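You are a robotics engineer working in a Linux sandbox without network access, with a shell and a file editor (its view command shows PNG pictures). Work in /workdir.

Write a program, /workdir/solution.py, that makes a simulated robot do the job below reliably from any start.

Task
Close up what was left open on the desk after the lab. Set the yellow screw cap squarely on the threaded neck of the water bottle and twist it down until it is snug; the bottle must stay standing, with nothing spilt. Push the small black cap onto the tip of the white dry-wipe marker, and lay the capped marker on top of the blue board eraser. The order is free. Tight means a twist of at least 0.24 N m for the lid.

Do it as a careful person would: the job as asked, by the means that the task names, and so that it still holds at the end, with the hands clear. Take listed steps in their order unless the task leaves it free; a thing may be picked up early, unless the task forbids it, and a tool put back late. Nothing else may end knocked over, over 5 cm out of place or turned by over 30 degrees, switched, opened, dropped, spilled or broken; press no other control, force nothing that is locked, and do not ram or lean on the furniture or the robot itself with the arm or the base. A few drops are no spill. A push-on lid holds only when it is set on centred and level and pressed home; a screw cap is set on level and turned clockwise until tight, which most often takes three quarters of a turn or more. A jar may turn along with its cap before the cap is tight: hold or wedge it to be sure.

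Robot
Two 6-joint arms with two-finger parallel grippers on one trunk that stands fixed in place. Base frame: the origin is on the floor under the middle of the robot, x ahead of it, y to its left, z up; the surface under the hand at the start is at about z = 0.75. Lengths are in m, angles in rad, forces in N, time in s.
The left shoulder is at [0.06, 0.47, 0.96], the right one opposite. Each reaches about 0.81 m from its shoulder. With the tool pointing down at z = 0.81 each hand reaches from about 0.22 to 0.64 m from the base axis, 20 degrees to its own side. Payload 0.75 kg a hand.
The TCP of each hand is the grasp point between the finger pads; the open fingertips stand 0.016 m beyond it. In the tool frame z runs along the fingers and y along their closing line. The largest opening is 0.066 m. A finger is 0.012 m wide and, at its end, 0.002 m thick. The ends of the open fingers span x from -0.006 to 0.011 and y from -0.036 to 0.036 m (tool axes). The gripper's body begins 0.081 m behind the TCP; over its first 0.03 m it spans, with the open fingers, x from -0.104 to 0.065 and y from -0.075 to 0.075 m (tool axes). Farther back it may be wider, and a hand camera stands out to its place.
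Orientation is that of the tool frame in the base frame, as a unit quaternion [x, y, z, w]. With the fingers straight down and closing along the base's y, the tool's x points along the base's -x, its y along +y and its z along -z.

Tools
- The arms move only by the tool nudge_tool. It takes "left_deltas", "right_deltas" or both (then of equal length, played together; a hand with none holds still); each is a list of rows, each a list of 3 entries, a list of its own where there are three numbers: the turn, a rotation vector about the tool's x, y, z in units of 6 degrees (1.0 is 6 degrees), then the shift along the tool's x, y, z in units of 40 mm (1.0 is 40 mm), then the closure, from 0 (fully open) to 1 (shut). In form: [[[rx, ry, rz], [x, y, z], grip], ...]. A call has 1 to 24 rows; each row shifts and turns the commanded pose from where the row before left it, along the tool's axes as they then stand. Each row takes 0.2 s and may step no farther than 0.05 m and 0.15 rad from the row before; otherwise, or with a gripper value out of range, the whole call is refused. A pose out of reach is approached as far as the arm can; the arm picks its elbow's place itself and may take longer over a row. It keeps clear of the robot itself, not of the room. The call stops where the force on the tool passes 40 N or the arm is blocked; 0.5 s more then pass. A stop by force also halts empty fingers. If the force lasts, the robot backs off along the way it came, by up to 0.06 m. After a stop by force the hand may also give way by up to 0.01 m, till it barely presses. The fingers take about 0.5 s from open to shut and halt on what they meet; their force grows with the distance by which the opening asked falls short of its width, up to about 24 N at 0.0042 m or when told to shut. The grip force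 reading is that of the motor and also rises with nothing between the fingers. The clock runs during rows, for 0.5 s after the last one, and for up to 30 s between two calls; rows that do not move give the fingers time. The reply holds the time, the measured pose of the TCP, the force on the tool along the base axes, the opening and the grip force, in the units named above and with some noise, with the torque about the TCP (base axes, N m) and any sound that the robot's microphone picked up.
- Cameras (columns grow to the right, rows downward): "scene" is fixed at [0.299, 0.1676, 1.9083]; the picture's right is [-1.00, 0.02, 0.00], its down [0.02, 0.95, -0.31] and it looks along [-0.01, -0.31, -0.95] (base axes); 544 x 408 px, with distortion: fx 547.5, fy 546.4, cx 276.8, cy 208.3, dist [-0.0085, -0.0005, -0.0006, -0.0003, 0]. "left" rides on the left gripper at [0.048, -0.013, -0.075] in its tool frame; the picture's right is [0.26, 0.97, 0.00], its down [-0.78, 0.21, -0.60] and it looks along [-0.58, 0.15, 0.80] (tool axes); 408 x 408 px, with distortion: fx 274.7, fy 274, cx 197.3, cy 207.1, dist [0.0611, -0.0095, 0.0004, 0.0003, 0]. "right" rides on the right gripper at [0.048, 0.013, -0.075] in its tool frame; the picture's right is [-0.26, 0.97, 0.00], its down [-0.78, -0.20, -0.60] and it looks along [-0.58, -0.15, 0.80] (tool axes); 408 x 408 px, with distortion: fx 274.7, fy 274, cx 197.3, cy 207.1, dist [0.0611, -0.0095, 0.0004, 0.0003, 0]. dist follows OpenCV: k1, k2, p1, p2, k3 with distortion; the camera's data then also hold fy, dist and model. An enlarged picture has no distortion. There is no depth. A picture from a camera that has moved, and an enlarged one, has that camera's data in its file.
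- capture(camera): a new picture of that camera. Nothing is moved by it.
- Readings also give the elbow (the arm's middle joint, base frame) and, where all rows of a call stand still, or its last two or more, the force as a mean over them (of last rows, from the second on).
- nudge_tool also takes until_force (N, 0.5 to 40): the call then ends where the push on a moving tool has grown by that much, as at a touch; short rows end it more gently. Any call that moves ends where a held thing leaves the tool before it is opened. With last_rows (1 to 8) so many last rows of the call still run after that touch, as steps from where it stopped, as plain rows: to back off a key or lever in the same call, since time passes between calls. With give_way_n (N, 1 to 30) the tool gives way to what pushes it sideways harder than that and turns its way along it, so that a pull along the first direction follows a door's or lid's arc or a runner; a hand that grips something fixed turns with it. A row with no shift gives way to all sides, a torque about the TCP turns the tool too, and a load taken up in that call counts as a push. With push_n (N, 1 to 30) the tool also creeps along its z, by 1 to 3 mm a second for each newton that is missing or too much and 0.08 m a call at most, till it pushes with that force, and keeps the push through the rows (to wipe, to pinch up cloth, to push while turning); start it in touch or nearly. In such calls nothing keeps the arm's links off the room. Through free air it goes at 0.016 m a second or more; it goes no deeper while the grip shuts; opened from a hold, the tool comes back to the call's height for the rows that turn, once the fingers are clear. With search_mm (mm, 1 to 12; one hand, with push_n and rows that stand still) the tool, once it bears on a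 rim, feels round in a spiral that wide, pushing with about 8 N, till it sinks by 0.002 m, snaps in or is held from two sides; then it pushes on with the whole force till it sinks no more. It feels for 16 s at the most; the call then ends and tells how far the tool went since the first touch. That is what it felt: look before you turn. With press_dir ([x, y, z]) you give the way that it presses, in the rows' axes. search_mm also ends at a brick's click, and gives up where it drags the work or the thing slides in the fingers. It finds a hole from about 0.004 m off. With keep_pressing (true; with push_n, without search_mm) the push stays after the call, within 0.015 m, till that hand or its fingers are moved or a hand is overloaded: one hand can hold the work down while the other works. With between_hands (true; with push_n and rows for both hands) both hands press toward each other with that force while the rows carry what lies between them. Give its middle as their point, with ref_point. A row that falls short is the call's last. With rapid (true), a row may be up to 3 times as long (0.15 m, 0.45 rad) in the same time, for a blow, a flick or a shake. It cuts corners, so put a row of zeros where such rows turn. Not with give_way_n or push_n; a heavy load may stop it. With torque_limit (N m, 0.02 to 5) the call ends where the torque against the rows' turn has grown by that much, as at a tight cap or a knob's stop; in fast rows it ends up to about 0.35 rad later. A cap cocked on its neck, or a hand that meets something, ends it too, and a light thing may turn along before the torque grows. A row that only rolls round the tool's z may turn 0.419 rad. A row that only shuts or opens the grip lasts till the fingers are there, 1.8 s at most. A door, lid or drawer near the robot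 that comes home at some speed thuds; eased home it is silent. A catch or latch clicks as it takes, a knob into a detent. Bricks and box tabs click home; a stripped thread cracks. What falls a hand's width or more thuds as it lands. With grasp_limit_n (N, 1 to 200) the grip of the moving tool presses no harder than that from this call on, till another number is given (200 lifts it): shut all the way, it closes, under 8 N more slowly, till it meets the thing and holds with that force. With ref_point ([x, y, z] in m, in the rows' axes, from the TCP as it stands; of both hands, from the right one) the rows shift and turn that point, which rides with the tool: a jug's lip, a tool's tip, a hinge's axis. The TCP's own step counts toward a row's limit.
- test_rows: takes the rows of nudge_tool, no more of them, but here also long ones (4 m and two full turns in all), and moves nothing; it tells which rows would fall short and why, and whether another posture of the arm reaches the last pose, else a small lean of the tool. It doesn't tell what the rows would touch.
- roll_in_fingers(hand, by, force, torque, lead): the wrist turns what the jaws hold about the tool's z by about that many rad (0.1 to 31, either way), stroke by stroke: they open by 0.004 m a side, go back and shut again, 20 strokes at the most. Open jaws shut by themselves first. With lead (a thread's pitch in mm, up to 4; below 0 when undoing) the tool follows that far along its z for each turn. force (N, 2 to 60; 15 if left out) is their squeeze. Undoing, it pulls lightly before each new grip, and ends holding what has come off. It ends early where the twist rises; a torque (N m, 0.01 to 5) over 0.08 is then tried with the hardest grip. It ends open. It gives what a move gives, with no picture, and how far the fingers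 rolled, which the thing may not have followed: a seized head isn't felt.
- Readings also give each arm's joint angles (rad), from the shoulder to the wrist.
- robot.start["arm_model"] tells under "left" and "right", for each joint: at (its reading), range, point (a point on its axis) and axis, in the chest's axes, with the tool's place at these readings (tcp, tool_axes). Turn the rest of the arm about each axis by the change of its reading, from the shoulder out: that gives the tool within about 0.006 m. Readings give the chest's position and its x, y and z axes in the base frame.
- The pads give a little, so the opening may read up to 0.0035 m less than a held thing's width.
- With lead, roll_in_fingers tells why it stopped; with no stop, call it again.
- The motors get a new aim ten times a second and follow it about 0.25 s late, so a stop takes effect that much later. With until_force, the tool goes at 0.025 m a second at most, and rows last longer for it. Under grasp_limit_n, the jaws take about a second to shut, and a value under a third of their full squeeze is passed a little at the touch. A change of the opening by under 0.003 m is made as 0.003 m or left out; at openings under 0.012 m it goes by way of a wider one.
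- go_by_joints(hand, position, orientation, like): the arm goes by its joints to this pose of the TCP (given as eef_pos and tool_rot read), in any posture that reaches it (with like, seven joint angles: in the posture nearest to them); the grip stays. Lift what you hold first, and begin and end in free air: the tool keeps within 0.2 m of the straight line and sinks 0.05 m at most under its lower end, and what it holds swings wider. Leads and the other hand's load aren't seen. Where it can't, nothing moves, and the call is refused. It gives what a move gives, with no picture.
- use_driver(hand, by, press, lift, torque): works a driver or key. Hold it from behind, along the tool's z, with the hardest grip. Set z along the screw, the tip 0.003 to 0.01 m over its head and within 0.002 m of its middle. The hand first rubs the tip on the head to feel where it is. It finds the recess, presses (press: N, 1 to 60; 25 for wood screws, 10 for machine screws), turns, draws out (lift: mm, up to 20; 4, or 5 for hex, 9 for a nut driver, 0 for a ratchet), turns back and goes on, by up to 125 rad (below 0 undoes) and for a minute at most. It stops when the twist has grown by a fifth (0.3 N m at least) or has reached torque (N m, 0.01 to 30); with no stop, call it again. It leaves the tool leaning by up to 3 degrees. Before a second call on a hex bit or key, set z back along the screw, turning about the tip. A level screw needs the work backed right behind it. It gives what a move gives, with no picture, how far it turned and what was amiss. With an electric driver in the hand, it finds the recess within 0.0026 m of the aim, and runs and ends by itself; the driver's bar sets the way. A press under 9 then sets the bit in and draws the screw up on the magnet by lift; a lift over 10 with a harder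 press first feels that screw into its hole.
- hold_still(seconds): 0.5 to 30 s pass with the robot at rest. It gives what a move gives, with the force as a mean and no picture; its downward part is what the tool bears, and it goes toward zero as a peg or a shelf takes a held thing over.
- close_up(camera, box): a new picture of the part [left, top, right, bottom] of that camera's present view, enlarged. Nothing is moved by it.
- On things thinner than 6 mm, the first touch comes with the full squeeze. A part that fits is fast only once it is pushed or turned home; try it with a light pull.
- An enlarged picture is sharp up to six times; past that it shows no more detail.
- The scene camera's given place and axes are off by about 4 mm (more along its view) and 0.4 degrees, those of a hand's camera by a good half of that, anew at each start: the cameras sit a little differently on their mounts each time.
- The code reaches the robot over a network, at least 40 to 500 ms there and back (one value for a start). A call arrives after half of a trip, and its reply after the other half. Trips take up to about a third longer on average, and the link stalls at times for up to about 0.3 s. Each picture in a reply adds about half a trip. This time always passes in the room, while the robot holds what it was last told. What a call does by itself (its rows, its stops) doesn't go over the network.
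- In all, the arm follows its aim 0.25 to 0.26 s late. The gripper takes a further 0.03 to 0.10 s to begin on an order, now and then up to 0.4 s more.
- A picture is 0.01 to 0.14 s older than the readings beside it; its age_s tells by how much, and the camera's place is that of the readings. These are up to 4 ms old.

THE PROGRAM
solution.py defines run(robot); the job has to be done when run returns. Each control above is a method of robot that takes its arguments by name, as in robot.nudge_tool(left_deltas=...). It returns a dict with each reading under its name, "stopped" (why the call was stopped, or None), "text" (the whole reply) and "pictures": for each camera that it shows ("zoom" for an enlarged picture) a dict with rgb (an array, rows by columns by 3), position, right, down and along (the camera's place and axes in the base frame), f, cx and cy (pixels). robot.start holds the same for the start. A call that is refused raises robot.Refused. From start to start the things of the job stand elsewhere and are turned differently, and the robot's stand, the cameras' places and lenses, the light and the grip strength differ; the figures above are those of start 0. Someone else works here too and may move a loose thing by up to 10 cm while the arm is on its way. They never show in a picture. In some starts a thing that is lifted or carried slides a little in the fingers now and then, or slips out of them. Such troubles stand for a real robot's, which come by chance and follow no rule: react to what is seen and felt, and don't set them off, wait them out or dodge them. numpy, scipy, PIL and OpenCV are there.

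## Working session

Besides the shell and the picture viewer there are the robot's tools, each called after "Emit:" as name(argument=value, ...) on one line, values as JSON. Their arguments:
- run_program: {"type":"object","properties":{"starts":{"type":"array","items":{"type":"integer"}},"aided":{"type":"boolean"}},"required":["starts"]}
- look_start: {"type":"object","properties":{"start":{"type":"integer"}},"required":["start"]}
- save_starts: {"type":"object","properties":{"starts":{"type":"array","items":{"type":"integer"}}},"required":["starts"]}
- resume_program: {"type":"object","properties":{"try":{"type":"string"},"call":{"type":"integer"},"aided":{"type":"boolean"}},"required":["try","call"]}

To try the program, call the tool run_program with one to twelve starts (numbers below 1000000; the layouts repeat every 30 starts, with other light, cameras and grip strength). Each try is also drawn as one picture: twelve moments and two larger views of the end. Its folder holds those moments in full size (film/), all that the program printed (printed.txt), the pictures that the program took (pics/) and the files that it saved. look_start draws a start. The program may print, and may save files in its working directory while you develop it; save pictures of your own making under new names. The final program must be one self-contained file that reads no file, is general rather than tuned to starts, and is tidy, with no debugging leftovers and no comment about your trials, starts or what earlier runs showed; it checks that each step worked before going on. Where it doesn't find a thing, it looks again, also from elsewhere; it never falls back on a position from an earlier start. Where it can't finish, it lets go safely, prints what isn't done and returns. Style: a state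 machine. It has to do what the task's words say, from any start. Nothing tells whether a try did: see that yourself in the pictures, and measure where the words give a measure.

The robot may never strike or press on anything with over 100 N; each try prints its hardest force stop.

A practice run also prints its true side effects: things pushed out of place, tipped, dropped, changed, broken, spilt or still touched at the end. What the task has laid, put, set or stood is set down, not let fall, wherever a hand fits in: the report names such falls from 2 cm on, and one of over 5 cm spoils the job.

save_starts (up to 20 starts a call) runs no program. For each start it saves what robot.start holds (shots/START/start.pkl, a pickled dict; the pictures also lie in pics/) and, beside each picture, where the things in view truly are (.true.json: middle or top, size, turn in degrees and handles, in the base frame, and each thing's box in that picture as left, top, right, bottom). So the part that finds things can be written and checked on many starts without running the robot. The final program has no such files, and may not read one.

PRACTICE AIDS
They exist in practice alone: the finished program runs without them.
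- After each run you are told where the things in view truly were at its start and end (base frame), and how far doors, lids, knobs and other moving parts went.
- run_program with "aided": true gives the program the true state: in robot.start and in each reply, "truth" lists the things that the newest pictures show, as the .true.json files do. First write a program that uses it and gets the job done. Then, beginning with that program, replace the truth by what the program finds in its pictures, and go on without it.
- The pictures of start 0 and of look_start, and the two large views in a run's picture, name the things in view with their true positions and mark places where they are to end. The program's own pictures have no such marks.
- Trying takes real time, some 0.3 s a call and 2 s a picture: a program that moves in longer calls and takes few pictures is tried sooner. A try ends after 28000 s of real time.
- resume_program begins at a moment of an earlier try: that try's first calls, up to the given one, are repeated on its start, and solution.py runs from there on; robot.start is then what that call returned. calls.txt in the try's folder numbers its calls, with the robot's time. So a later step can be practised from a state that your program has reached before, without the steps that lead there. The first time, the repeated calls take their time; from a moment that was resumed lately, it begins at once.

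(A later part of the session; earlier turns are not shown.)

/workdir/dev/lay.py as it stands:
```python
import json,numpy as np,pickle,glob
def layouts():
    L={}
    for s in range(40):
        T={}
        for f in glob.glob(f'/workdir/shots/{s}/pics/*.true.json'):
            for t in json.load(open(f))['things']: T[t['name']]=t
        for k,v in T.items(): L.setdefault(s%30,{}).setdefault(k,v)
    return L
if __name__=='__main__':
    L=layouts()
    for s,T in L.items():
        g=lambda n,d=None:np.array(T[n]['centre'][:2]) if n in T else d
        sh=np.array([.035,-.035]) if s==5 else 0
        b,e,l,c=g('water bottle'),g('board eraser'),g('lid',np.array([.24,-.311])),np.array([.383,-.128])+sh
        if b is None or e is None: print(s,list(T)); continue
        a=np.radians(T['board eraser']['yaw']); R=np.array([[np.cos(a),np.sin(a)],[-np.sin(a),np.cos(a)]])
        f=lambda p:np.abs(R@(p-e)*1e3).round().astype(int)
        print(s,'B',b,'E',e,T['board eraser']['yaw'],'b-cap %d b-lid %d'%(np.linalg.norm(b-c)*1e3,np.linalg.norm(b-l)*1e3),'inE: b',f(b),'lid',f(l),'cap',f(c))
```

```bash
cd /workdir; cat src/d_things.py
```

```text
# -------------------------------------------------------------------- things

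def between(low, high):
    return lambda points, eye: (points[:, 2] >= low * MM - 1e-6) & (points[:, 2] <= high * MM + 1e-6)


def facing(points, eye):
    return points[:, :2] @ unit(eye[:2]) > -2 * MM


def box(x, y, low, high):
    return np.array([[a * x, b * y, z] for a in (-1, 1) for b in (-1, 1) for z in (low, high)]) * MM


class Shape:
    """A thing's bulk, as (radius, z) pairs in millimetres, and the parts whose outlines show.

    With `stretch` it is not round but drawn out along x by so much to either side.
    """

    def __init__(self, profile, parts, stretch=0):
        self.radii, self.heights = np.array(profile, float).T * MM
        self.parts, self.stretch = parts, stretch * MM
        self.radius, self.length = self.radii[0], self.heights[-1]
        levels = np.linspace(0, self.length, int(self.length / 0.012) + 2)
        self.points = np.vstack([ring(np.interp(z, self.heights, self.radii), z, 12) for z in levels])
        if stretch:
            self.points = box(stretch + profile[0][0], profile[0][0], 0, profile[-1][1])

    def gap(self, points):
        """The distance of points, in the thing's own frame, from its bulk; below 0 inside."""
        x, y, z = np.abs(points[:, 0]), np.abs(points[:, 1]), points[:, 2]
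        across = np.maximum(x - self.stretch, y) if self.stretch else np.hypot(x, y)
        return corner_gap(across - np.interp(z, self.heights, self.radii), np.maximum(-z, z - self.length))


def corner_gap(a, b):
    return np.hypot(np.maximum(a, 0), np.maximum(b, 0)) + np.minimum(np.maximum(a, b), 0)


NECK_TOP, LID_SEAT, CAP_SEAT = 0.213, 0.204, 0.093
LID_PART = (turned((15.7, 0), (15.35, 11.2), (14, 12.7)), yellowness, 0.12, None)
CAP_PART = (turned((9.5, 0), (9.5, 34)), blackness, 0.12, None)
COLLAR_PART = (turned((15.4, 198.2), (16, 199.2), (15.4, 200.2)), yellowness, 0.12, facing)
BARREL_PART = (turned((8.5, 0), (8.5, 83)), whiteness, 0.15, between(0, 80))
BAND_PART = (turned((8.5, 83), (8.5, 91)), blackness, 0.15, None)

LID = Shape([(15.7, 0), (15.7, 13)], [LID_PART])
CAP = Shape([(9.5, 0), (11, 8), (11, 34)], [CAP_PART])
BOTTLE = Shape([(32, 0), (32, 125), (27, 147), (14, 186), (16, 199), (14, 202), (14, 213)], [COLLAR_PART])
CLOSED_BOTTLE = Shape([(32, 0), (32, 125), (27, 147), (14, 186), (16, 199), (16, 218)],
                      [(LID_PART[0] + LID_SEAT * UP, *LID_PART[1:3], between(208, 220)), COLLAR_PART])
MARKER = Shape([(8.5, 0), (8.5, 99), (5.6, 101), (5.6, 113), (2.5, 122)], [BARREL_PART, BAND_PART])
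CAPPED_MARKER = Shape([(8.5, 0), (8.5, 92), (11, 100), (11, 127)],
                      [BARREL_PART, (CAP_PART[0] + CAP_SEAT * UP, *CAP_PART[1:3], between(96, 130))])
ERASER = Shape([(22.5, 0), (22.5, 28)], [(np.vstack([box(55, 22.5, 0, 8), box(53, 21.5, 8, 25),
                                                     box(51, 19, 25, 28)]), blackness, 0.15, None)], 32.5)


class Thing:
    """A thing of the job; its pose has the origin in its foot and z along its axis."""

    def __init__(self, name, shape, colour, least_merit):
        self.name, self.shape, self.colour, self.least_merit = name, shape, colour, least_merit
        self.pose = None

    def gap(self, points):
        return self.shape.gap(self.pose.local(points))

    @property
    def middle(self):
        return self.pose.place(UP * self.shape.length / 2)

    @property
    def upright(self):
        return self.pose.axis[2] > 0.9


def standing(shape, spot, angle=0.0):
    return Pose([spot[0], spot[1], DESK_Z], rot_z(angle))


def lying(shape, spot, angle, level=DESK_Z):
    """The pose on its side, with the middle over `spot` and the axis toward `angle`."""
    middle = np.array([spot[0], spot[1], level + shape.radius])
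    return Pose(middle - heading(angle) * shape.length / 2, frame(heading(angle), UP))


def fit_resting(views, shape, guess, search):
    """Fits a thing that may have been shifted and turned on what it rests on."""
    middle = guess.place(UP * shape.length / 2)
    round_top = abs(guess.axis[2]) > 0.9 and not shape.stretch

    def pose_of(x):
        return Pose(middle + [x[0], x[1], 0], rot_z(x[2])) @ Pose(guess.p - middle, guess.R)

    return fit_outline(views, shape.parts, pose_of, np.array([search, search, 1e-4 if round_top else 0.1]), search)


# ------------------------------------------------------------ finding things

def is_yellow(rgb, wood):
    r, g, b = channels(rgb)
    return ((g - (r + b) / 2 - 2 * np.maximum(g - r, 0)) / (r + 20) - 0.025) / 0.06


def is_blue(rgb, wood):
    return (blueness(rgb) - 0.08) / 0.08


def is_black(rgb, wood):
    return (0.55 - channels(rgb).max(0) / wood[0]) / 0.15


def is_white(rgb, wood):
    return (whiteness(rgb) - whiteness(wood) - 0.25) / 0.2


class Grid:
    """A grid over the part of the desk that the right hand works on."""

    CELL, ORIGIN, SIZE = 2 * MM, np.array([0.14, -0.56]), (290, 360)
    TO_METRES = np.array([[CELL, 0, ORIGIN[0]], [0, CELL, ORIGIN[1]], [0, 0, 1]])

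    @classmethod
    def votes(cls, views, colour, z):
        """For each cell at this height, the share of the views that see the colour there."""
        total, weight = 0.0, 0.2
        for view in views:
            layers = np.dstack([np.clip(colour(view.rgb, view.wood), 0, 1) * ~view.hidden, ~view.hidden])
            seen = cv2.warpPerspective(layers.astype(np.float32), view.homography(z) @ cls.TO_METRES, cls.SIZE,
                                       flags=cv2.INTER_LINEAR | cv2.WARP_INVERSE_MAP)
            total, weight = total + seen[..., 0], weight + seen[..., 1]
        return total / weight

    @classmethod
    def read(cls, values, points):
        cells = np.round((np.atleast_2d(points)[:, :2] - cls.ORIGIN) / cls.CELL).astype(int)
        column, row = np.clip(cells, 0, np.array(cls.SIZE) - 1).T
        return values[row, column]

    @classmethod
    def points(cls, z):
        """The cells' middles, row by row."""
        x, y = np.meshgrid(np.arange(cls.SIZE[0]), np.arange(cls.SIZE[1]))
        return np.stack([x.ravel(), y.ravel(), np.zeros(x.size)], -1) * cls.CELL + np.r_[cls.ORIGIN, z]

    @classmethod
    def peaks(cls, votes, length, width, hole=0, count=3):
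        """The best places and angles for a patch of this size (mm); round if it has no length."""
        span = int(max(length, width) / 2 * MM / cls.CELL) + 8
        x, y = np.meshgrid(*[np.arange(-span, span + 1) * cls.CELL / MM] * 2)
        angles = np.arange(0, np.pi, np.pi / 24) if length else [0.0]
        scores = []
        for a in angles:
            u, v = np.abs(x * np.cos(a) + y * np.sin(a)), np.abs(y * np.cos(a) - x * np.sin(a))
            out = np.maximum(u - length / 2, v - width / 2) if length else np.hypot(x, y) - width / 2
            inside, around = (out < 0) & (np.hypot(x, y) >= hole / 2), (out > 4) & (out < 11)
            scores.append(cv2.filter2D(votes, -1, inside / inside.sum() - around / around.sum()))
        best, which = np.max(scores, 0), np.argmax(scores, 0)
        for _ in range(count):
            row, column = np.unravel_index(best.argmax(), best.shape)
            if best[row, column] < 0.15:
                return
            yield best[row, column], cls.ORIGIN + cls.CELL * np.array([column, row]), angles[which[row, column]]
            cv2.circle(best, (int(column), int(row)), span, 0, -1)


def guesses(thing, views):
    """Poses at which the views show the thing's colour in its size, each with a score."""
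    shape, width = thing.shape, 2 * thing.shape.radius / MM

    def peaks(height, *patch):
        return Grid.peaks(Grid.votes(views, thing.colour, DESK_Z + height * MM), *patch)

    if shape is ERASER:
        return [(s, standing(shape, spot, a)) for s, spot, a in peaks(22, 106, 43)]
    if shape in (BOTTLE, CLOSED_BOTTLE):
        return [(s, standing(shape, spot)) for s, spot, _ in peaks(199, 0, 33, 25)]
    if shape in (LID, CAP):
        length = shape.length / MM
        return ([(s, standing(shape, spot)) for s, spot, _ in peaks(length / 2, 0, width)]
                + [(s, lying(shape, spot, a)) for s, spot, a in peaks(width / 2, length, width)])
    found = [(s, standing(shape, spot)) for s, spot, _ in peaks(45, 0, width)]
    for level in (DESK_Z, DESK_Z + ERASER.length):
        black = Grid.votes(views, is_black, level + shape.radius)
        for s, spot, a in peaks((level - DESK_Z + shape.radius) / MM, 83, width):
            for way in (a, a + np.pi):
                pose = lying(shape, spot + heading(way)[:2] * (shape.length / 2 - 0.0415), way, level)
                band = Grid.read(black, pose.place(np.outer([0.084, 0.087, 0.090], UP))).max()
                found.append((s * min(1.0, 0.3 + band), pose))
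    return found


def find(thing, views):
    """The thing's pose as the views show it, or None."""
    fits = [(score, fit_resting(views, thing.shape, guess, 5 * MM)) for score, guess in guesses(thing, views)]
    merit, pose = max(((score * fit.agreed, fit.pose) for score, fit in fits), key=lambda pair: pair[0],
                      default=(0.0, None))
    return pose if merit > thing.least_merit else None


def clip_direction(views, cap):
    """The direction in which the clip stands out from an upright cap."""
    angles = np.arange(0, 2 * np.pi, np.pi / 18)
    points = cap.p + np.array([[11.3 * MM * heading(a) + z * MM * UP for z in (14, 22, 30)] for a in angles])
    doubt = np.zeros(len(angles))
    for view in views:
        shown = view.shows(points.reshape(-1, 3)).reshape(points.shape[:2])
        pixels = view.project(points).astype(np.float32)
        colours = cv2.remap(view.rgb.astype(np.float32), pixels[..., 0], pixels[..., 1], cv2.INTER_LINEAR)
        doubt += np.sum(shown * (1 - np.clip(is_black(colours, view.wood), 0, 1)), 1) / view.pixel_size(cap.p)
    return heading(angles[np.argmin(doubt + 0.3 * (np.roll(doubt, 1) + np.roll(doubt, -1)))])
```

```bash
cd /workdir; cat src/e_plan.py
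```

```text
# ------------------------------------------------------------------ planning

PAD_MIDDLE = 3.5 * MM
BACK_OFF = 0.04


def hold(angle, spot, depth):
    """A thing's pose in the tool frame: its axis at `angle` from the fingers', the pads `spot` along it."""
    axes = rot_y(angle)
    return Pose([PAD_MIDDLE, 0, depth] - spot * axes[:, 2], axes)


def top_hold(tips):
    """A hold from straight above, with the fingertips so high over the thing's foot."""
    return hold(np.pi, tips, FINGERTIP)


def side_holds(shape, degrees, spots):
    """Holds across a round thing that keep the fingertips off the desk while it lies."""
    return [hold(a, spot, FINGERTIP - (shape.radius - 2 * MM - 5 * MM * abs(np.cos(a))) / abs(np.sin(a)))
            for a in np.array(degrees) * DEG for spot in spots]


def tool_for(pose, held, closing):
    """The tool pose that has a round thing at `pose`, with the fingers closing about along `closing`."""
    return Pose(pose.p, frame(pose.axis, closing)) @ Pose(held.p, frame(held.axis, [0, 1, 0])).inverse()


def tools_for(pose, held):
    if abs(pose.axis[2]) > 0.9:
        lines = [heading(a) for a in np.arange(0, 2 * np.pi, np.pi / 12)]
    else:
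        lines = [np.cross(UP, pose.axis), np.cross(pose.axis, UP)]
    return [tool for tool in (tool_for(pose, held, line) for line in lines) if tool.axis[2] < -0.1]


def backed(tool, distance=BACK_OFF):
    return tool.moved(-distance * tool.axis)


def raised(tool, distance):
    return tool.moved(distance * UP)


def opening_for(shape):
    return {BOTTLE: 0.046, CLOSED_BOTTLE: 0.050}.get(shape, 2 * shape.radius + 0.016)


def lift_for(shape):
    return 0.010 if shape in (BOTTLE, CLOSED_BOTTLE) else 0.045


class Grasp:
    def __init__(self, held, tool, ease):
        self.held, self.tool, self.ease = held, tool, ease


class Room:
    """What stands where, and which poses and ways of the arms keep clear of it."""

    def __init__(self, things):
        self.things = things
        self.bare = None
        self.other_arm = None
        self.random = np.random.default_rng(0)

    @contextmanager
    def supposing(self, thing, pose):
        actual, thing.pose = thing.pose, pose
        try:
            yield
        finally:
            thing.pose = actual

    def placed(self):
        return [thing for thing in self.things if thing.pose is not None]

    def unblocked(self, view, thing, support=None):
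        """The view, with the other things marked that stand in front of this one."""
        view = copy.copy(view)
        for other in self.placed():
            if other not in (thing, support) and (thing.pose is None or np.linalg.norm(
                    other.middle - view.pose.p) < np.linalg.norm(thing.middle - view.pose.p)):
                view.hide(other.pose.place(other.shape.points), 2)
        return view

    def map_bare_desk(self, views):
        """Notes for each place how far the bare desk top reaches around it; the job's things don't count."""
        bare = Grid.votes(views, lambda rgb, wood: is_wood(rgb), DESK_Z) > 0.4
        for thing in self.placed():
            bare |= (thing.gap(Grid.points(DESK_Z + 5 * MM)) < 0.012).reshape(bare.shape)
        bare = shrink(grow(bare, 7), 7)
        self.bare = cv2.distanceTransform(bare.astype(np.uint8), cv2.DIST_L2, 5) * Grid.CELL

    def spots(self, thing, needed, ample):
        """Places on the desk with `needed` room around them, the roomiest (up to `ample`) first."""
        points = Grid.points(DESK_Z + 5 * MM).reshape(*Grid.SIZE[::-1], 3)[::8, ::8].reshape(-1, 3)
        with self.supposing(thing, None):
            room = np.minimum(Grid.read(self.bare, points), self.gap(points))
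        merit = np.minimum(room, ample) - 0.1 * np.linalg.norm(flat(thing.middle)[:2] - points[:, :2], axis=1)
        return [points[k] for k in np.argsort(-merit) if room[k] >= needed]

    def gap(self, points, support=None):
        """The distance of points from the things, the robot's platform, and the rim of the working space."""
        x, y, z = points.T
        gaps = [corner_gap(x - 0.18, z - 0.833), corner_gap(y + 0.495, z - 0.94),
                np.minimum(0.67 - x - y, 1.14 - x + y) / np.sqrt(2)]
        gaps += [thing.gap(points) for thing in self.placed() if thing is not support]
        if self.other_arm is not None:
            gaps.append(self.other_arm.query(points, distance_upper_bound=0.08)[0])
        return np.min(gaps, 0)

    def posture(self, arm, tool):
        """Joint angles for a tool pose if the arm takes it with ease, else None."""
        q = joints_for(arm.shoulder, tool)
        if q is None or np.any(q < JOINT_LOW + 0.14) or np.any(q > JOINT_HIGH - 0.14):
            return None
        return q if q[2] > 0.86 and q[4] > 0.26 and abs(q[3]) < 2.45 else None

    def clearance(self, arm, tool, opening, load=None, support=None, q=None):
        """How much more room than needed the arm and its load (points in the tool frame) have."""
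        q = self.posture(arm, tool) if q is None else q
        if q is None:
            return -1.0
        points, beside, above = arm.bulk(q, tool, opening)
        low = points[:, 2] - DESK_Z if support is None else np.minimum(points[:, 2] - DESK_Z, support.gap(points))
        if np.any(low < above):
            return -1.0
        spare = np.min(self.gap(points, support) - beside)
        if load is not None:
            carried = tool.place(load)
            if carried[:, 2].min() < DESK_Z - 3 * MM or Grid.read(self.bare, carried.mean(0)) <= 0:
                return -1.0
            spare = min(spare, np.min(self.gap(carried, support)) - 5 * MM)
        return spare

    def ease(self, arm, thing, held, tool, support=None):
        """How well the hand can take the thing, or leave it, at this tool pose; None if it cannot."""
        q, opening = self.posture(arm, tool), opening_for(thing.shape)
        if q is None:
            return None
        with self.supposing(thing, tool @ held):
            if min(self.clearance(arm, backed(tool, d), opening, None, support) for d in (0, 0.02, BACK_OFF)) < 0:
                return None
        with self.supposing(thing, None):
            spare = min(self.clearance(arm, raised(tool, d), opening, held.place(thing.shape.points), support)
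                        for d in (0, lift_for(thing.shape)))
        if spare < 0:
            return None
        return min(spare, 0.02) / 0.02 + min(q[4], 0.7) + min(q[2], 1.1) - 0.1 * abs(q[3]) - 0.03 * abs(q[5])

    def grasps(self, arm, thing, holds, support=None, allowed=None):
        """The ways to take a thing while its camera looks down on it, the easiest first."""
        found = []
        for rank, held in enumerate(holds):
            for tool in tools_for(thing.pose, held):
                if (tool @ arm.camera).axis[2] < -0.3 and (allowed is None or allowed(tool)):
                    ease = self.ease(arm, thing, held, tool, support)
                    if ease is not None:
                        found.append(Grasp(held, tool, ease - 0.03 * rank))
        return sorted(found, key=lambda grasp: -grasp.ease)

    def transfer(self, arm, thing, grasps, goals, support=None, then=None):
        """A grasp, a goal and the tool's pose there by which the thing can be moved; or None."""
        lift, opening = lift_for(thing.shape), opening_for(thing.shape)
        for goal in goals if grasps else []:
            options = []
            for held in {id(grasp.held): grasp.held for grasp in grasps}.values():
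                for tool in tools_for(goal, held):
                    ease = self.ease(arm, thing, held, tool, support)
                    if ease is not None:
                        options += [(grasp.ease + ease - 0.1 * self.effort(arm, grasp.tool, tool), grasp, tool)
                                    for grasp in grasps if grasp.held is held]
            with self.supposing(thing, goal):
                if not options or (then is not None and not then()):
                    continue
            for _, grasp, tool in sorted(options, key=lambda option: -option[0])[:3]:
                with self.supposing(thing, None):
                    if self.route(arm, raised(grasp.tool, lift), raised(tool, lift), opening,
                                  grasp.held.place(thing.shape.points), 60):
                        return grasp, goal, tool
        return None

    @staticmethod
    def effort(arm, first, second):
        return np.abs(joints_for(arm.shoulder, first) - joints_for(arm.shoulder, second)).sum()

    @staticmethod
    def leg(arm, first, second):
        """Tool poses on a straight line, turned as they are when the joints go evenly."""
        q0, q1 = joints_for(arm.shoulder, first), joints_for(arm.shoulder, second)
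        if q0 is None or q1 is None:
            return []
        count = int(max(np.linalg.norm(second.p - first.p) / 0.025, np.linalg.norm(q1 - q0) / 0.13)) + 1
        return [Pose(first.p + t * (second.p - first.p), chain(arm.shoulder, q0 + t * (q1 - q0))[0].R)
                for t in np.arange(1, count + 1) / count]

    def is_clear(self, arm, legs, start, goal, opening, load):
        """Whether a way is clear; the margin grows with the distance from its ends."""
        poses = [pose for leg in legs for pose in leg]
        slack = min(0.0, self.clearance(arm, start, opening, load, q=joints_for(arm.shoulder, start)))
        for index in self.random.permutation(len(poses)):
            pose = poses[index]
            q = joints_for(arm.shoulder, pose)
            if q is None or q[2] < 0.78 or q[4] < 0.2 or np.any(q < JOINT_LOW + 0.1) or np.any(q > JOINT_HIGH - 0.1):
                return False
            gone, left = (np.linalg.norm(pose.gap_to(end) * [1, 1, 1, 0.1, 0.1, 0.1]) for end in (start, goal))
            if self.clearance(arm, pose, opening, load, q=q) < min(8 * MM, 0.2 * left, 0.2 * gone + slack) - 1e-4:
                return False
        return all(legs)

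    def detours(self, arm, start, goal, tries):
        """Lists of waypoints, from plain and low ones to wide and high ones."""
        direct = self.leg(arm, start, goal)
        top = max(start.p[2], goal.p[2])
        yield []
        for attempt in range(tries if direct else 0):
            wide, high = 0.03 + 0.002 * min(attempt, 50), 0.003 * max(0, min(attempt - 40, 100))
            if attempt % 4 == 0 and top + high > min(start.p[2], goal.p[2]) + 0.02:
                points = [raised(end, top + high - end.p[2]) for end in (start, goal)]
                points = [pose.moved(flat(arm.shoulder - pose.p) * self.random.uniform(0, wide)) for pose in points]
            else:
                picks = sorted(self.random.integers(len(direct), size=1 + attempt % 2))
                points = [direct[k].moved(flat(self.random.normal(0, wide, 3)) + UP * self.random.uniform(
                    0, top + high - direct[k].p[2] + 1e-6), UP * self.random.normal(0, 6 * wide)) for k in picks]
            yield points

    def route(self, arm, start, goal, opening, load=None, tries=400):
        """A clear way between two tool poses as a list of legs, or None."""
        for points in self.detours(arm, start, goal, tries):
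            stops = [start, *points, goal]
            legs = [self.leg(arm, first, second) for first, second in zip(stops, stops[1:])]
            if all(legs) and self.is_clear(arm, legs, start, goal, opening, load):
                return legs
        return None
```

```bash
cd /workdir; cat src/f_job.py; cat dev/fake.py dev/t_plan.py dev/h.py
```

```text
# -------------------------------------------------------------------- skills

RIGHT_ASIDE = Pose([0.3, -0.6, 1.2], pointing(-30 * DEG))
LEFT_ASIDE = Pose([0.3, 0.47, 1.16], pointing(0))
LOOKOUTS = [[Pose(p, pointing(yaw * DEG, lean * DEG)) for *p, yaw, lean in poses] for poses in (
    [(0.27, -0.33, 1.12, 20, -15), (0.42, -0.34, 1.09, 120, -15), (0.38, -0.22, 1.08, 45, -8),
     (0.25, -0.18, 1.12, -40, -15)],
    [(0.24, -0.38, 1.17, 60, -10), (0.33, -0.4, 1.15, 0, -10), (0.43, -0.2, 1.06, -30, -10),
     (0.33, -0.14, 1.08, -90, -15)])]
BOTTLE_WEIGHT = 4.0


class Hands:
    """Looking at things, taking them and setting them down."""

    def __init__(self, robot):
        self.robot, self.desk = robot, DeskMap()
        self.right, self.left = Arm(robot, "right", self.desk), Arm(robot, "left", self.desk)
        self.bottle = Thing("bottle", BOTTLE, is_yellow, 0.1)
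        self.eraser = Thing("eraser", ERASER, is_blue, 0.3)
        self.lid = Thing("screw cap", LID, is_yellow, 0.25)
        self.marker = Thing("marker", MARKER, is_white, 0.3)
        self.cap = Thing("marker cap", CAP, is_black, 0.5)
        self.room = Room([self.bottle, self.eraser, self.lid, self.marker, self.cap])
        self.views = []
        self.carried = self.held = None

    def map_desk(self):
        """Takes the desk's grain from enlarged pictures of the scene camera."""
        whole = View(self.robot.start["pictures"]["scene"])
        corners = whole.project([[x, y, DESK_Z] for x, y in (
            (0.17, -0.17), (0.51, 0.15), (0.78, -0.12), (0.5, -0.45), (0.17, -0.5))])
        size = np.array(whole.size)
        low, high, tile = np.maximum(corners.min(0), 0), np.minimum(corners.max(0), size), size / 3
        lefts, tops = (np.clip(np.linspace(a, b - t, int(np.ceil((b - a) / (t - 8)))), 0, s - t)
                       for a, b, t, s in zip(low, high, tile, size))
        for left in lefts:
            for top in tops:
                box = [int(v) for v in (left, top, left + tile[0], top + tile[1])]
                self.desk.add(View(self.robot.close_up(camera="scene", box=box)["pictures"]["zoom"]))

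    def look_around(self):
        """Finds all things from above, from further places if one is missing."""
        self.right.grip(FULL_OPENING)
        self.views = []
        for lookouts in LOOKOUTS:
            for lookout in lookouts:
                self.travel(self.right, lookout)
                self.views.append(self.right.look())
            for thing in self.room.things:
                thing.pose = None
            for thing in self.room.things:
                tall = [self.bottle] if self.bottle.pose is not None else []
                thing.pose = find(thing, [without(view, tall) for view in self.views])
            if len(self.room.placed()) == len(self.room.things):
                break
        self.room.map_bare_desk([without(view, self.room.placed()) for view in self.views])

    def mind_other_arm(self, arm):
        other = self.left if arm is self.right else self.right
        self.room.other_arm = cKDTree(other.bulk(other.q, other.pose, other.opening)[0])

    def travel(self, arm, goal):
        load = self.held.place(self.carried.shape.points) if arm is self.right and self.carried else None
        self.mind_other_arm(arm)
        legs = self.room.route(arm, arm.pose, goal, arm.opening, load)
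        if legs is None:
            raise Setback(f"no clear way for the {arm.side} arm")
        for leg in legs:
            arm.follow([arm.joints(pose) for pose in leg])

    def close_view(self, arm, shape, pose, margin):
        points = pose.place(np.vstack([part[0] for part in shape.parts]))
        middle = (points.min(0) + points.max(0)) / 2
        return arm.look(middle, 2 * (np.linalg.norm(points - middle, axis=1).max() + margin))

    def sight(self, arm, thing, support=None, search=8 * MM):
        """Measures where a thing stands, close to where it is thought to be."""
        arm.look()
        view = self.room.unblocked(self.close_view(arm, thing.shape, thing.pose, search + 4 * MM), thing, support)
        if arm is self.right and self.carried:
            view.hide((arm.pose @ self.held).place(self.carried.shape.points), 6)
        fit = fit_resting([view], thing.shape, thing.pose, search)
        if not fit.holds(0.25, 0.55):
            raise Setback(f"the {thing.name} is not where it was")
        thing.pose = fit.pose
        return view

    def check_hold(self):
        if abs(self.right.opening - self.grip_width) > 2 * MM:
            raise Setback(f"the {self.carried.name} has slipped out of the fingers")

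    def sight_in_hand(self):
        """Measures how the carried thing sits in the fingers; tells whether it could be made out."""
        self.check_hold()
        arm, shape, held = self.right, self.carried.shape, self.held
        view, tool, pads = self.close_view(arm, shape, arm.pose @ held, 8 * MM), arm.pose, [PAD_MIDDLE, 0, 0.011]

        def pose_of(x):
            return tool @ Pose(pads + x[:3], turn(x[3:])) @ Pose(held.p - pads, held.R)

        fit = fit_outline([view], shape.parts, pose_of, np.array([0.002, 0.0007, 0.0007, 0.01, 0.04, 0.01]), 5 * MM)
        if fit.holds(0.25, 0.6):
            self.held = tool.inverse() @ fit.pose
        return fit.holds(0.25, 0.6)

    def reach_around(self, arm, thing, grasp, opening, support=None):
        """Brings the open fingers around a thing, looking at it on the way."""
        for distance in (0.1, BACK_OFF):
            stop = backed(tool_for(thing.pose, grasp.held, grasp.tool.R[:, 1]), distance)
            if distance == BACK_OFF or self.room.clearance(arm, stop, FULL_OPENING) > 4 * MM:
                arm.grip(opening if arm.seated or distance == BACK_OFF else FULL_OPENING)
                self.travel(arm, stop)
                self.sight(arm, thing, support)
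        tool = tool_for(thing.pose, grasp.held, grasp.tool.R[:, 1])
        arm.move(backed(tool, 4 * MM), 0.01)
        arm.settle(tool, 0.7 * MM)

    def take(self, thing, grasp, support=None):
        arm = self.right
        self.reach_around(arm, thing, grasp, opening_for(thing.shape), support)
        arm.grip(0)
        if not -4 * MM < arm.opening - grip_width_of(thing.shape) < 2 * MM:
            raise Setback(f"the fingers did not close on the {thing.name} as expected")
        self.held = centred(arm.pose.inverse() @ thing.pose)
        self.carried, self.grip_width, thing.pose = thing, arm.opening, None
        arm.weight = BOTTLE_WEIGHT if thing is self.bottle else 0.0
        arm.move(raised(arm.pose, lift_for(thing.shape)), 0.01)
        self.check_hold()
        if thing is not self.bottle:
            self.sight_in_hand()

    def let_go(self):
        """Opens the fingers and draws them back; the thing stays where the hand had it."""
        arm, thing = self.right, self.carried
        self.carried, arm.weight = None, 0.0
        arm.grip(opening_for(thing.shape))
        arm.move(backed(arm.pose), 0.01)

    def put(self, goal, tool):
        """Carries the thing to a goal pose and sets it down there."""
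        arm, thing = self.right, self.carried
        closing = tool.R[:, 1]
        self.travel(arm, raised(tool_for(goal, self.held, closing), lift_for(thing.shape)))
        arm.look()
        if thing is not self.bottle:
            self.sight_in_hand()
        self.check_hold()
        tool = tool_for(goal, self.held, closing)
        arm.move(raised(tool, 4 * MM), 0.01)
        arm.settle(raised(tool, 3 * MM), 0.8 * MM, loose=UP)
        for _ in range(3):
            if arm.pose.p[2] - tool.p[2] > 0:
                arm.dip(arm.pose.p[2] - tool.p[2] + MM)
        self.check_hold()
        thing.pose = Pose(goal.p + flat((arm.pose @ self.held).p - goal.p), goal.R)
        self.let_go()


def centred(held):
    """The hold after the closing fingers have drawn the thing into their middle."""
    axis = unit(held.axis * [1, 0, 1])
    spot = np.dot([PAD_MIDDLE, 0, FINGERTIP] - held.p, held.axis)
    return Pose((held.p + spot * held.axis) * [1, 0, 1] - spot * axis, frame(axis, [0, 1, 0]))


def grip_width_of(shape):
    return 0.027 if shape is BOTTLE else 2 * LID.radius if shape is CLOSED_BOTTLE else 2 * shape.radius


def without(view, things):
    view = copy.copy(view)
    for thing in things:
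        view.hide(thing.pose.place(thing.shape.points), 2)
    return view


# ------------------------------------------------------------- state machine

LID_HOLD, CAP_HOLD = top_hold(3 * MM), top_hold(12 * MM)
NECK_HOLD, CLOSED_HOLD = top_hold(0.203), top_hold(LID_SEAT + 3 * MM)
STEADY_HOLD = hold(98 * DEG, 0.152, 2 * MM)
LEVEL_HOLDS = side_holds(MARKER, (90, 75, 105, 65, 115, 57, 123), (0.058, 0.04))
RAISING_HOLDS = side_holds(MARKER, (55, 50, 45), (0.058,))


class Job(Hands):
    """Each state does one step and gives the next state."""

    def start(self):
        if np.linalg.norm(self.left.pose.p - LEFT_ASIDE.p) > 0.05:
            self.travel(self.left, LEFT_ASIDE)
        self.travel(self.right, RIGHT_ASIDE)
        self.map_desk()
        return self.survey

    def survey(self):
        self.look_around()
        return self.decide

    def lying_goals(self, thing, count=14):
        spots = self.room.spots(thing, 0.07, 0.12)
        reachable = [p for p in spots if 0.3 < np.linalg.norm(flat(p - self.right.shoulder)) < 0.54]
        return [lying(thing.shape, spot, a) for spot in reachable[:3 * count:3]
                for a in np.arange(0, 2 * np.pi, np.pi / 8)]

    def cap_grasps(self):
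        clip = clip_direction([self.room.unblocked(view, self.cap) for view in self.views], self.cap.pose)
        return self.room.grasps(self.right, self.cap, [CAP_HOLD],
                                allowed=lambda tool: abs(tool.R[:, 1] @ clip) < 0.55)

    def mating_tool(self, thing, held, base, heights):
        """The roomiest tool pose that holds a cap over its base at all these heights; or None."""
        options = []
        for tool in tools_for(base.pose.moved(UP * heights[0]), held):
            spare = min(self.room.clearance(self.right, raised(tool, h - heights[0]), opening_for(thing.shape))
                        for h in heights)
            if spare >= 0:
                options.append((min(spare, 0.02) - 0.002 * abs(joints_for(self.right.shoulder, tool)[5]), tool))
        return max(options, key=lambda option: option[0], default=(0, None))[1]

    def plan_standing(self):
        def can_be_capped():
            return self.mating_tool(self.cap, CAP_HOLD, self.marker, (CAP_SEAT, 0.14)) and self.cap_grasps()

        grasps = self.room.grasps(self.right, self.marker, RAISING_HOLDS)
        spots = [p for p in self.room.spots(self.marker, 0.05, 0.12) if grasps
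                 and 0.3 < np.linalg.norm(flat(p - self.right.shoulder)) < 0.53]
        return self.room.transfer(self.right, self.marker, grasps,
                                  [standing(MARKER, spot) for spot in spots[:60:2]], then=can_be_capped)

    def carry_out(self, thing, plan):
        grasp, goal, tool = plan
        self.take(thing, grasp)
        self.put(goal, tool)
from core import *
import pickle,time
np.set_printoptions(precision=2,suppress=True,linewidth=200)
from lay import layouts
def fake_job(s):
    class R: start=pickle.load(open('/workdir/shots/0/start.pkl','rb'))
    J=Job(R); T=layouts()[s]; sh=np.array([.035,-.035]) if s==5 else np.zeros(2)
    J.bottle.pose=standing(BOTTLE,T['water bottle']['centre']); J.eraser.pose=standing(ERASER,T['board eraser']['centre'],T['board eraser']['yaw']*DEG)
    J.lid.pose=standing(LID,sh+[.24,-.311]); J.cap.pose=standing(CAP,sh+[.383,-.128]); J.marker.pose=lying(MARKER,sh+[.541,-.073],45*DEG)
    P=Grid.points(0.75); x,y=P[:,0]-sh[0],P[:,1]-sh[1]
    bare=(x-y>0.365)&(x+y<0.67)&(P[:,0]>0.18)&(y>-0.5)&~((x-y>0.745)&(x+y<0.05)&(x+y>-0.165))&(np.hypot(x-.55,y+.48)>.07)
    J.room.bare=cv2.distanceTransform(bare.reshape(Grid.SIZE[::-1]).astype(np.uint8),cv2.DIST_L2,5)*Grid.CELL
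    import core; core.clip_direction=lambda v,c:heading(-45*DEG)
    return J
def desc(J,t,arm=None):
    q=joints_for((arm or J.right).shoulder,t); return 'p%s lean%.0f az%.0f q%s'%(t.p.round(3).tolist(),angle_between(t.axis,-UP)/DEG,azimuth(t.axis)/DEG,q[2:].round(1))
from fake import *
for s in [int(a) for a in sys.argv[1:]] if False else range(30):
    J=fake_job(s); t=time.time()
    g=J.room.grasps(J.right,J.marker,LEVEL_HOLDS)
    p=J.room.transfer(J.right,J.marker,g,J.lying_goals(J.marker),then=J.plan_standing)
    if p is None: print(s,'none',len(g),'%.1fs'%(time.time()-t)); continue
    J.marker.pose=p[1]; p2=J.plan_standing()
    print(s,'%.1fs'%(time.time()-t),'lay',desc(J,p[2]),'| pick',desc(J,p2[0].tool),'| stand',desc(J,p2[2]))
import sys; sys.path.insert(0,'/workdir/dev')
import contextlib, traceback, time, pickle
from core import *
from lib import Rec, tiles
np.set_printoptions(precision=2,suppress=True,linewidth=220)
def harness(go):
    def run(robot):
        robot=Rec(robot)
        with open('out.txt','w') as f, contextlib.redirect_stdout(f):
            try: go(robot)
            except Exception: traceback.print_exc(file=f)
            finally: robot.save()
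    return run
def truth(reply,name):
    return next((t for t in reply['truth'] if t['name']==name),None)
def setup(robot):
    desk=DeskMap(); R=Arm(robot,'right',desk); L=Arm(robot,'left',desk)
    R.move(Pose([0.3,-0.6,1.2],pointing(-30*DEG)),0.045)
    n=len(robot.log); tiles(robot)
    views=[View(r['pictures']['zoom']) for _,_,r in robot.log[n:]]
    for v in views: desk.add(v)
    return desk,R,L,views
def extra(r):
    return [l for l in r['text'].split('\n') if not l.startswith(('left_','right_','chest','time','left joints','right joints'))]
def show(A,goal=None,tag=''):
    r=A.reply; s=A.side
    e='' if goal is None else f"err {goal.gap_to(A.pose)[:3]*1e3} {goal.gap_to(A.pose)[3:]/DEG}"
    print(tag,'t',r['time'],e,'off',(A.command-A.q)*1e3,'F',r[s+'_force'],'T',r[s+'_wrist_torque'],'w',r[s+'_width'],r[s+'_finger_force'],r['stopped'],extra(r))
import ov
FITS=[]
def note(view,parts,fit,tag):
    FITS.append(ov.overlay(view,parts,fit.pose,300,text=f'{tag} {fit.in_sight:.2f} {fit.agreed:.2f}')); ov.sheet(FITS[-36:],6,'fits.png')
def measure(A,parts,guess,width,spread=(0.005,0.005,1e-4,1e-4,1e-4,1e-4),search=0.01,tag='',whole=True):
    mid=guess.place(np.vstack([p[0] for p in parts]).mean(0))
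    if whole: print('located',A.look().located)
    v=A.look(mid,width)
    f=fit_outline([v],parts,lambda x:guess.moved(x[:3],x[3:]),np.array(spread),search)
    print('fit',tag,guess.gap_to(f.pose)[:3]*1e3,guess.gap_to(f.pose)[3:]/DEG,round(f.in_sight,2),round(f.agreed,2)); note(v,parts,f,tag)
    return f.pose
def calibrate(R):
    R.move(Pose([0.36,-0.15,1.1],pointing(40*DEG)),0.045); R.look()
    R.move(Pose([0.44,-0.12,0.88],pointing(40*DEG)),0.045)
    f=R.seat_camera(); print('seat',f.in_sight,f.agreed,f.pose.p*1e3)
    R.model=ArmModel(R.shoulder); print(R.look().located)
def settle(A,goal,*a,**k):
    n=len(A.robot.log); ok=A.settle(goal,*a,**k); show(A,goal,f'settled {ok} in {len(A.robot.log)-n}')
def tr(robot,*names):
    r=robot.capture(camera='scene')
    for t in r['truth']:
        if t['name'] in names: print('   truth',{k:v for k,v in t.items() if k not in('box','size')})
```

View /workdir/start0/pics/000_scene.png

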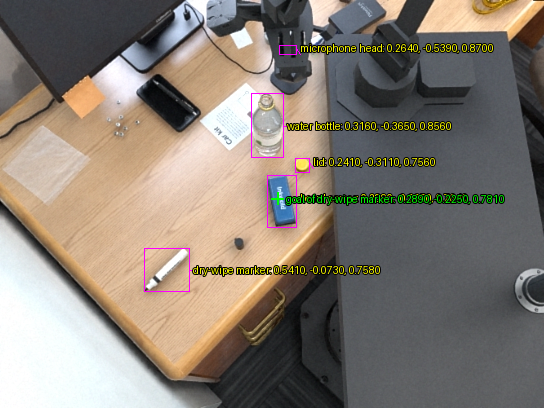

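```bash
cd /workdir; cat dev/lib.py dev/ov.py dev/lay.py dev/mont.py; ls runs/013_start4; cat solution.py; python3 -c "
import sys; sys.path.insert(0,'dev')
from lay import layouts
L=layouts()
for s in range(30):
    T=L[s]; print(s,[round(v,3) for v in T['water bottle']['centre'][:2]],[round(v,3) for v in T['board eraser']['centre'][:2]],round(T['board eraser']['yaw']))
"
```

```text
import numpy as np, pickle, cv2
from scipy.spatial.transform import Rotation as Rot
class Rec:
    """logs all calls"""
    def __init__(s,robot):
        s.r=robot; s.start=robot.start; s.log=[('start',{},robot.start)]; s.Refused=robot.Refused
    def __getattr__(s,n):
        f=getattr(s.r,n)
        def g(**k):
            r=f(**k); s.log.append((n,k,r)); return r
        return g
    def save(s): pickle.dump(s.log,open('log.pkl','wb'))
def proj(c,P):
    d=np.asarray(P)-c['position']; z=d@c['along']; x=d@c['right']/z; y=d@c['down']/z
    k=c.get('dist',np.zeros(5)); r2=x*x+y*y; s=1+k[0]*r2+k[1]*r2*r2
    return np.stack([c['cx']+c['f']*x*s,c['cy']+c.get('fy',c['f'])*y*s],-1)
def rows_to(p0,R0,p1,R1,g,step=0.03,rstep=0.12):
    rv=Rot.from_matrix(R0.T@R1).as_rotvec()
    n=int(max(1,np.ceil(np.linalg.norm(p1-p0)/step),np.ceil(np.linalg.norm(rv)/rstep)))
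    rows=[];R=R0.copy()
    for i in range(n):
        rows.append([[float(v) for v in rv/n/np.radians(6)],[float(v) for v in R.T@((p1-p0)/n)/0.04],g])
        R=R@Rot.from_rotvec(rv/n).as_matrix()
    return rows
def down(yaw,tilt=0,roll=0):
    return Rot.from_euler('z',yaw,degrees=True).as_matrix()@Rot.from_euler('y',-tilt,degrees=True).as_matrix()@np.diag([-1.,1,-1])@Rot.from_euler('z',roll,degrees=True).as_matrix()
class Arm:
    def __init__(s,robot,h):
        s.r=robot;s.h=h;s.p=np.array(robot.start[h+'_eef_pos']);s.R=Rot.from_quat(robot.start[h+'_tool_rot']).as_matrix();s.g=0.0
    def go(s,p=None,R=None,step=0.03,rstep=0.12,quiet=False,**k):
        p=s.p if p is None else np.array(p,float); R=s.R if R is None else R
        rows=rows_to(s.p,s.R,p,R,s.g,step,rstep)
        for i in range(0,len(rows),24):
            r=s.r.nudge_tool(**{s.h+'_deltas':rows[i:i+24]},**k)
            if r['stopped']: print('STOP',r['stopped']); break
        s.p,s.R=p,R
        if not quiet: s.show(r)
        return r
    def show(s,r):
        h=s.h
        print(h,'t',r['time'],'cmd',np.round(s.p,4),'err mm',np.round((np.array(r[h+'_eef_pos'])-s.p)*1000,1),'deg',np.round(Rot.from_matrix(Rot.from_quat(r[h+'_tool_rot']).as_matrix()@s.R.T).as_rotvec(degrees=True),1),'F',r[h+'_force'],'T',r[h+'_wrist_torque'],'w',r[h+'_width'],r[h+'_finger_force'],'q',r[h+'_joint angles'])
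        ex=[l for l in r['text'].split('\n') if not l.startswith(('left_','right_','chest','time','left joints','right joints'))]
        if ex: print('   ',ex)
def tiles(robot,zoom=3):
    c=robot.start['pictures']['scene']
    P=np.array([[x,y,0.75] for x,y in((0.17,-0.17),(0.51,0.15),(0.78,-0.12),(0.5,-0.45),(0.17,-0.5))])
    u=proj(c,P); lo=np.maximum(u.min(0),0); hi=np.minimum(u.max(0),[544,408]); w=np.array([544,408])/zoom
    n=np.ceil((hi-lo)/(w-8)).astype(int)
    for i in range(n[0]):
        for j in range(n[1]):
            a=lo+(hi-lo-w)*np.array([i/max(n[0]-1,1),j/max(n[1]-1,1)]); a=np.clip(a,0,np.array([544,408])-w)
            robot.close_up(camera='scene',box=[int(a[0]),int(a[1]),int(a[0]+w[0]),int(a[1]+w[1])])
import sys; sys.path.insert(0,'/workdir/dev')
from core import *
import pickle
def overlay(view,parts,pose,size=400,pad=0.25,text=''):
    pts=np.vstack([view.project(pose.place(p[0])) for p in parts]); lo,hi=pts.min(0),pts.max(0); c=(lo+hi)/2; h=max((hi-lo).max()*(0.5+pad),8)
    s=size/(2*h); M=np.array([[s,0,size/2-s*c[0]],[0,s,size/2-s*c[1]]])
    im=cv2.warpAffine(view.rgb,M,(size,size),flags=cv2.INTER_CUBIC)
    for body,score,least,keep in parts:
        p,n=outline(view,pose,body)
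        k=np.ones(len(p),bool) if keep is None else keep(p,pose.local(view.pose.p))
        k&=view.shows(pose.place(p))
        u=view.project(pose.place(p))
        step=max(1,int(len(u)/70))
        for a in (u[k]@M[:,:2].T+M[:,2])[::step]: cv2.circle(im,(int(a[0]*16),int(a[1]*16)),16,(255,0,255),-1,cv2.LINE_AA,4)
    cv2.putText(im,text,(3,14),0,0.45,(255,0,0),1); return im
def sheet(ims,cols,out='/workdir/dev/o.png'):
    ims=list(ims); ims+= [np.zeros_like(ims[0])]*(-len(ims)%cols)
    cv2.imwrite(out,np.vstack([np.hstack(ims[i:i+cols]) for i in range(0,len(ims),cols)])[...,::-1])
def views_of(path):
    log=pickle.load(open(path,'rb'))
    class R: start=log[0][2]
    desk=DeskMap(); out=[]; arms={s:Arm(R,s,desk) for s in('left','right')}; T={}
    for i,(n,k,r) in enumerate(log):
        for t in r.get('truth',[]): T.setdefault(t['name'],t)
        if 'right_eef_pos' in r: [a.read(r) for a in arms.values()]
        if n in('capture','close_up'):
            v=View(list(r['pictures'].values())[0]); v.cam=k['camera']; v.i=i
            if v.cam=='scene': desk.add(v); v.located=False
            else:
                a=arms[v.cam]; v.pose=a.pose@a.camera; a.hide_fingers(v); v.located=False
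                if n=='capture' or k['box']==[0,0,408,408]:
                    c=desk.locate(v); v.located=c is not None and a.take_in(v,c)
            out.append(v)
    return out,T
import json,numpy as np,pickle,glob
def layouts():
    L={}
    for s in range(40):
        T={}
        for f in glob.glob(f'/workdir/shots/{s}/pics/*.true.json'):
            for t in json.load(open(f))['things']: T[t['name']]=t
        for k,v in T.items(): L.setdefault(s%30,{}).setdefault(k,v)
    return L
if __name__=='__main__':
    L=layouts()
    for s,T in L.items():
        g=lambda n,d=None:np.array(T[n]['centre'][:2]) if n in T else d
        sh=np.array([.035,-.035]) if s==5 else 0
        b,e,l,c=g('water bottle'),g('board eraser'),g('lid',np.array([.24,-.311])),np.array([.383,-.128])+sh
        if b is None or e is None: print(s,list(T)); continue
        a=np.radians(T['board eraser']['yaw']); R=np.array([[np.cos(a),np.sin(a)],[-np.sin(a),np.cos(a)]])
        f=lambda p:np.abs(R@(p-e)*1e3).round().astype(int)
        print(s,'B',b,'E',e,T['board eraser']['yaw'],'b-cap %d b-lid %d'%(np.linalg.norm(b-c)*1e3,np.linalg.norm(b-l)*1e3),'inE: b',f(b),'lid',f(l),'cap',f(c))
import sys, numpy as np, cv2, os
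from PIL import Image
def mont(files,out,cols=4,h=408):
    ims=[]
    for f in files:
        im=Image.open(f).convert('RGB')
        if im.height!=h: im=im.resize((int(im.width*h/im.height),h),Image.LANCZOS)
        a=np.array(im).copy(); cv2.putText(a,os.path.basename(f)[:-4],(3,14),0,0.5,(255,0,0),1); ims.append(a)
    rows=[np.hstack(ims[i:i+cols]) for i in range(0,len(ims),cols)]
    W=max(r.shape[1] for r in rows)
    Image.fromarray(np.vstack([np.pad(r,((0,0),(0,W-r.shape[1]),(0,0))) for r in rows])).save(out)
if __name__=='__main__':
    mont(sys.argv[3:],'/workdir/dev/o.png',int(sys.argv[1]),int(sys.argv[2]))
calls.txt
film
film.png
log.pkl
out.txt
pics
printed.txt
solution.py
import sys; sys.path.insert(0,'/workdir/dev')
from h import *
def go(robot):
    desk,R,L,views=setup(robot)
    POSES=[((0.27,-0.33,1.12),20,-15),((0.38,-0.28,1.10),120,-15),((0.38,-0.18,1.08),50,-8),((0.25,-0.18,1.12),-40,-15)]
    for p,y,l in POSES:
        R.move(Pose(p,pointing(y*DEG,l*DEG)),0.045); print(R.look().located,R.reply['stopped'],R.reply['time'])
run=harness(go)
0 [0.316, -0.365] [0.289, -0.225] 99
1 [0.307, -0.205] [0.41, -0.243] 61
2 [0.318, -0.365] [0.462, -0.255] -98
3 [0.289, -0.38] [0.385, -0.257] 37
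4 [0.265, -0.399] [0.326, -0.247] 71
5 [0.402, -0.335] [0.317, -0.208] -30
6 [0.366, -0.3] [0.462, -0.257] -30
7 [0.256, -0.218] [0.424, -0.214] -174
8 [0.301, -0.366] [0.457, -0.197] -58
9 [0.402, -0.24] [0.278, -0.207] 167
10 [0.459, -0.274] [0.257, -0.19] 152
11 [0.459, -0.31] [0.435, -0.174] 59
12 [0.325, -0.288] [0.412, -0.214] -55
13 [0.284, -0.24] [0.446, -0.262] -37
14 [0.458, -0.33] [0.267, -0.196] 3
15 [0.311, -0.337] [0.432, -0.214] 18
16 [0.452, -0.279] [0.314, -0.194] 53
17 [0.298, -0.385] [0.263, -0.173] 141
18 [0.446, -0.3] [0.431, -0.191] 39
19 [0.253, -0.223] [0.453, -0.204] -7
20 [0.464, -0.267] [0.419, -0.177] 48
21 [0.426, -0.293] [0.223, -0.2] 89
22 [0.303, -0.348] [0.393, -0.235] -61
23 [0.315, -0.329] [0.394, -0.213] -119
24 [0.454, -0.294] [0.264, -0.164] -88
25 [0.3, -0.362] [0.272, -0.187] 99
26 [0.453, -0.249] [0.273, -0.212] -32
27 [0.373, -0.215] [0.29, -0.136] 60
28 [0.252, -0.422] [0.339, -0.078] -140
29 [0.357, -0.315] [0.436, -0.244] -39
```

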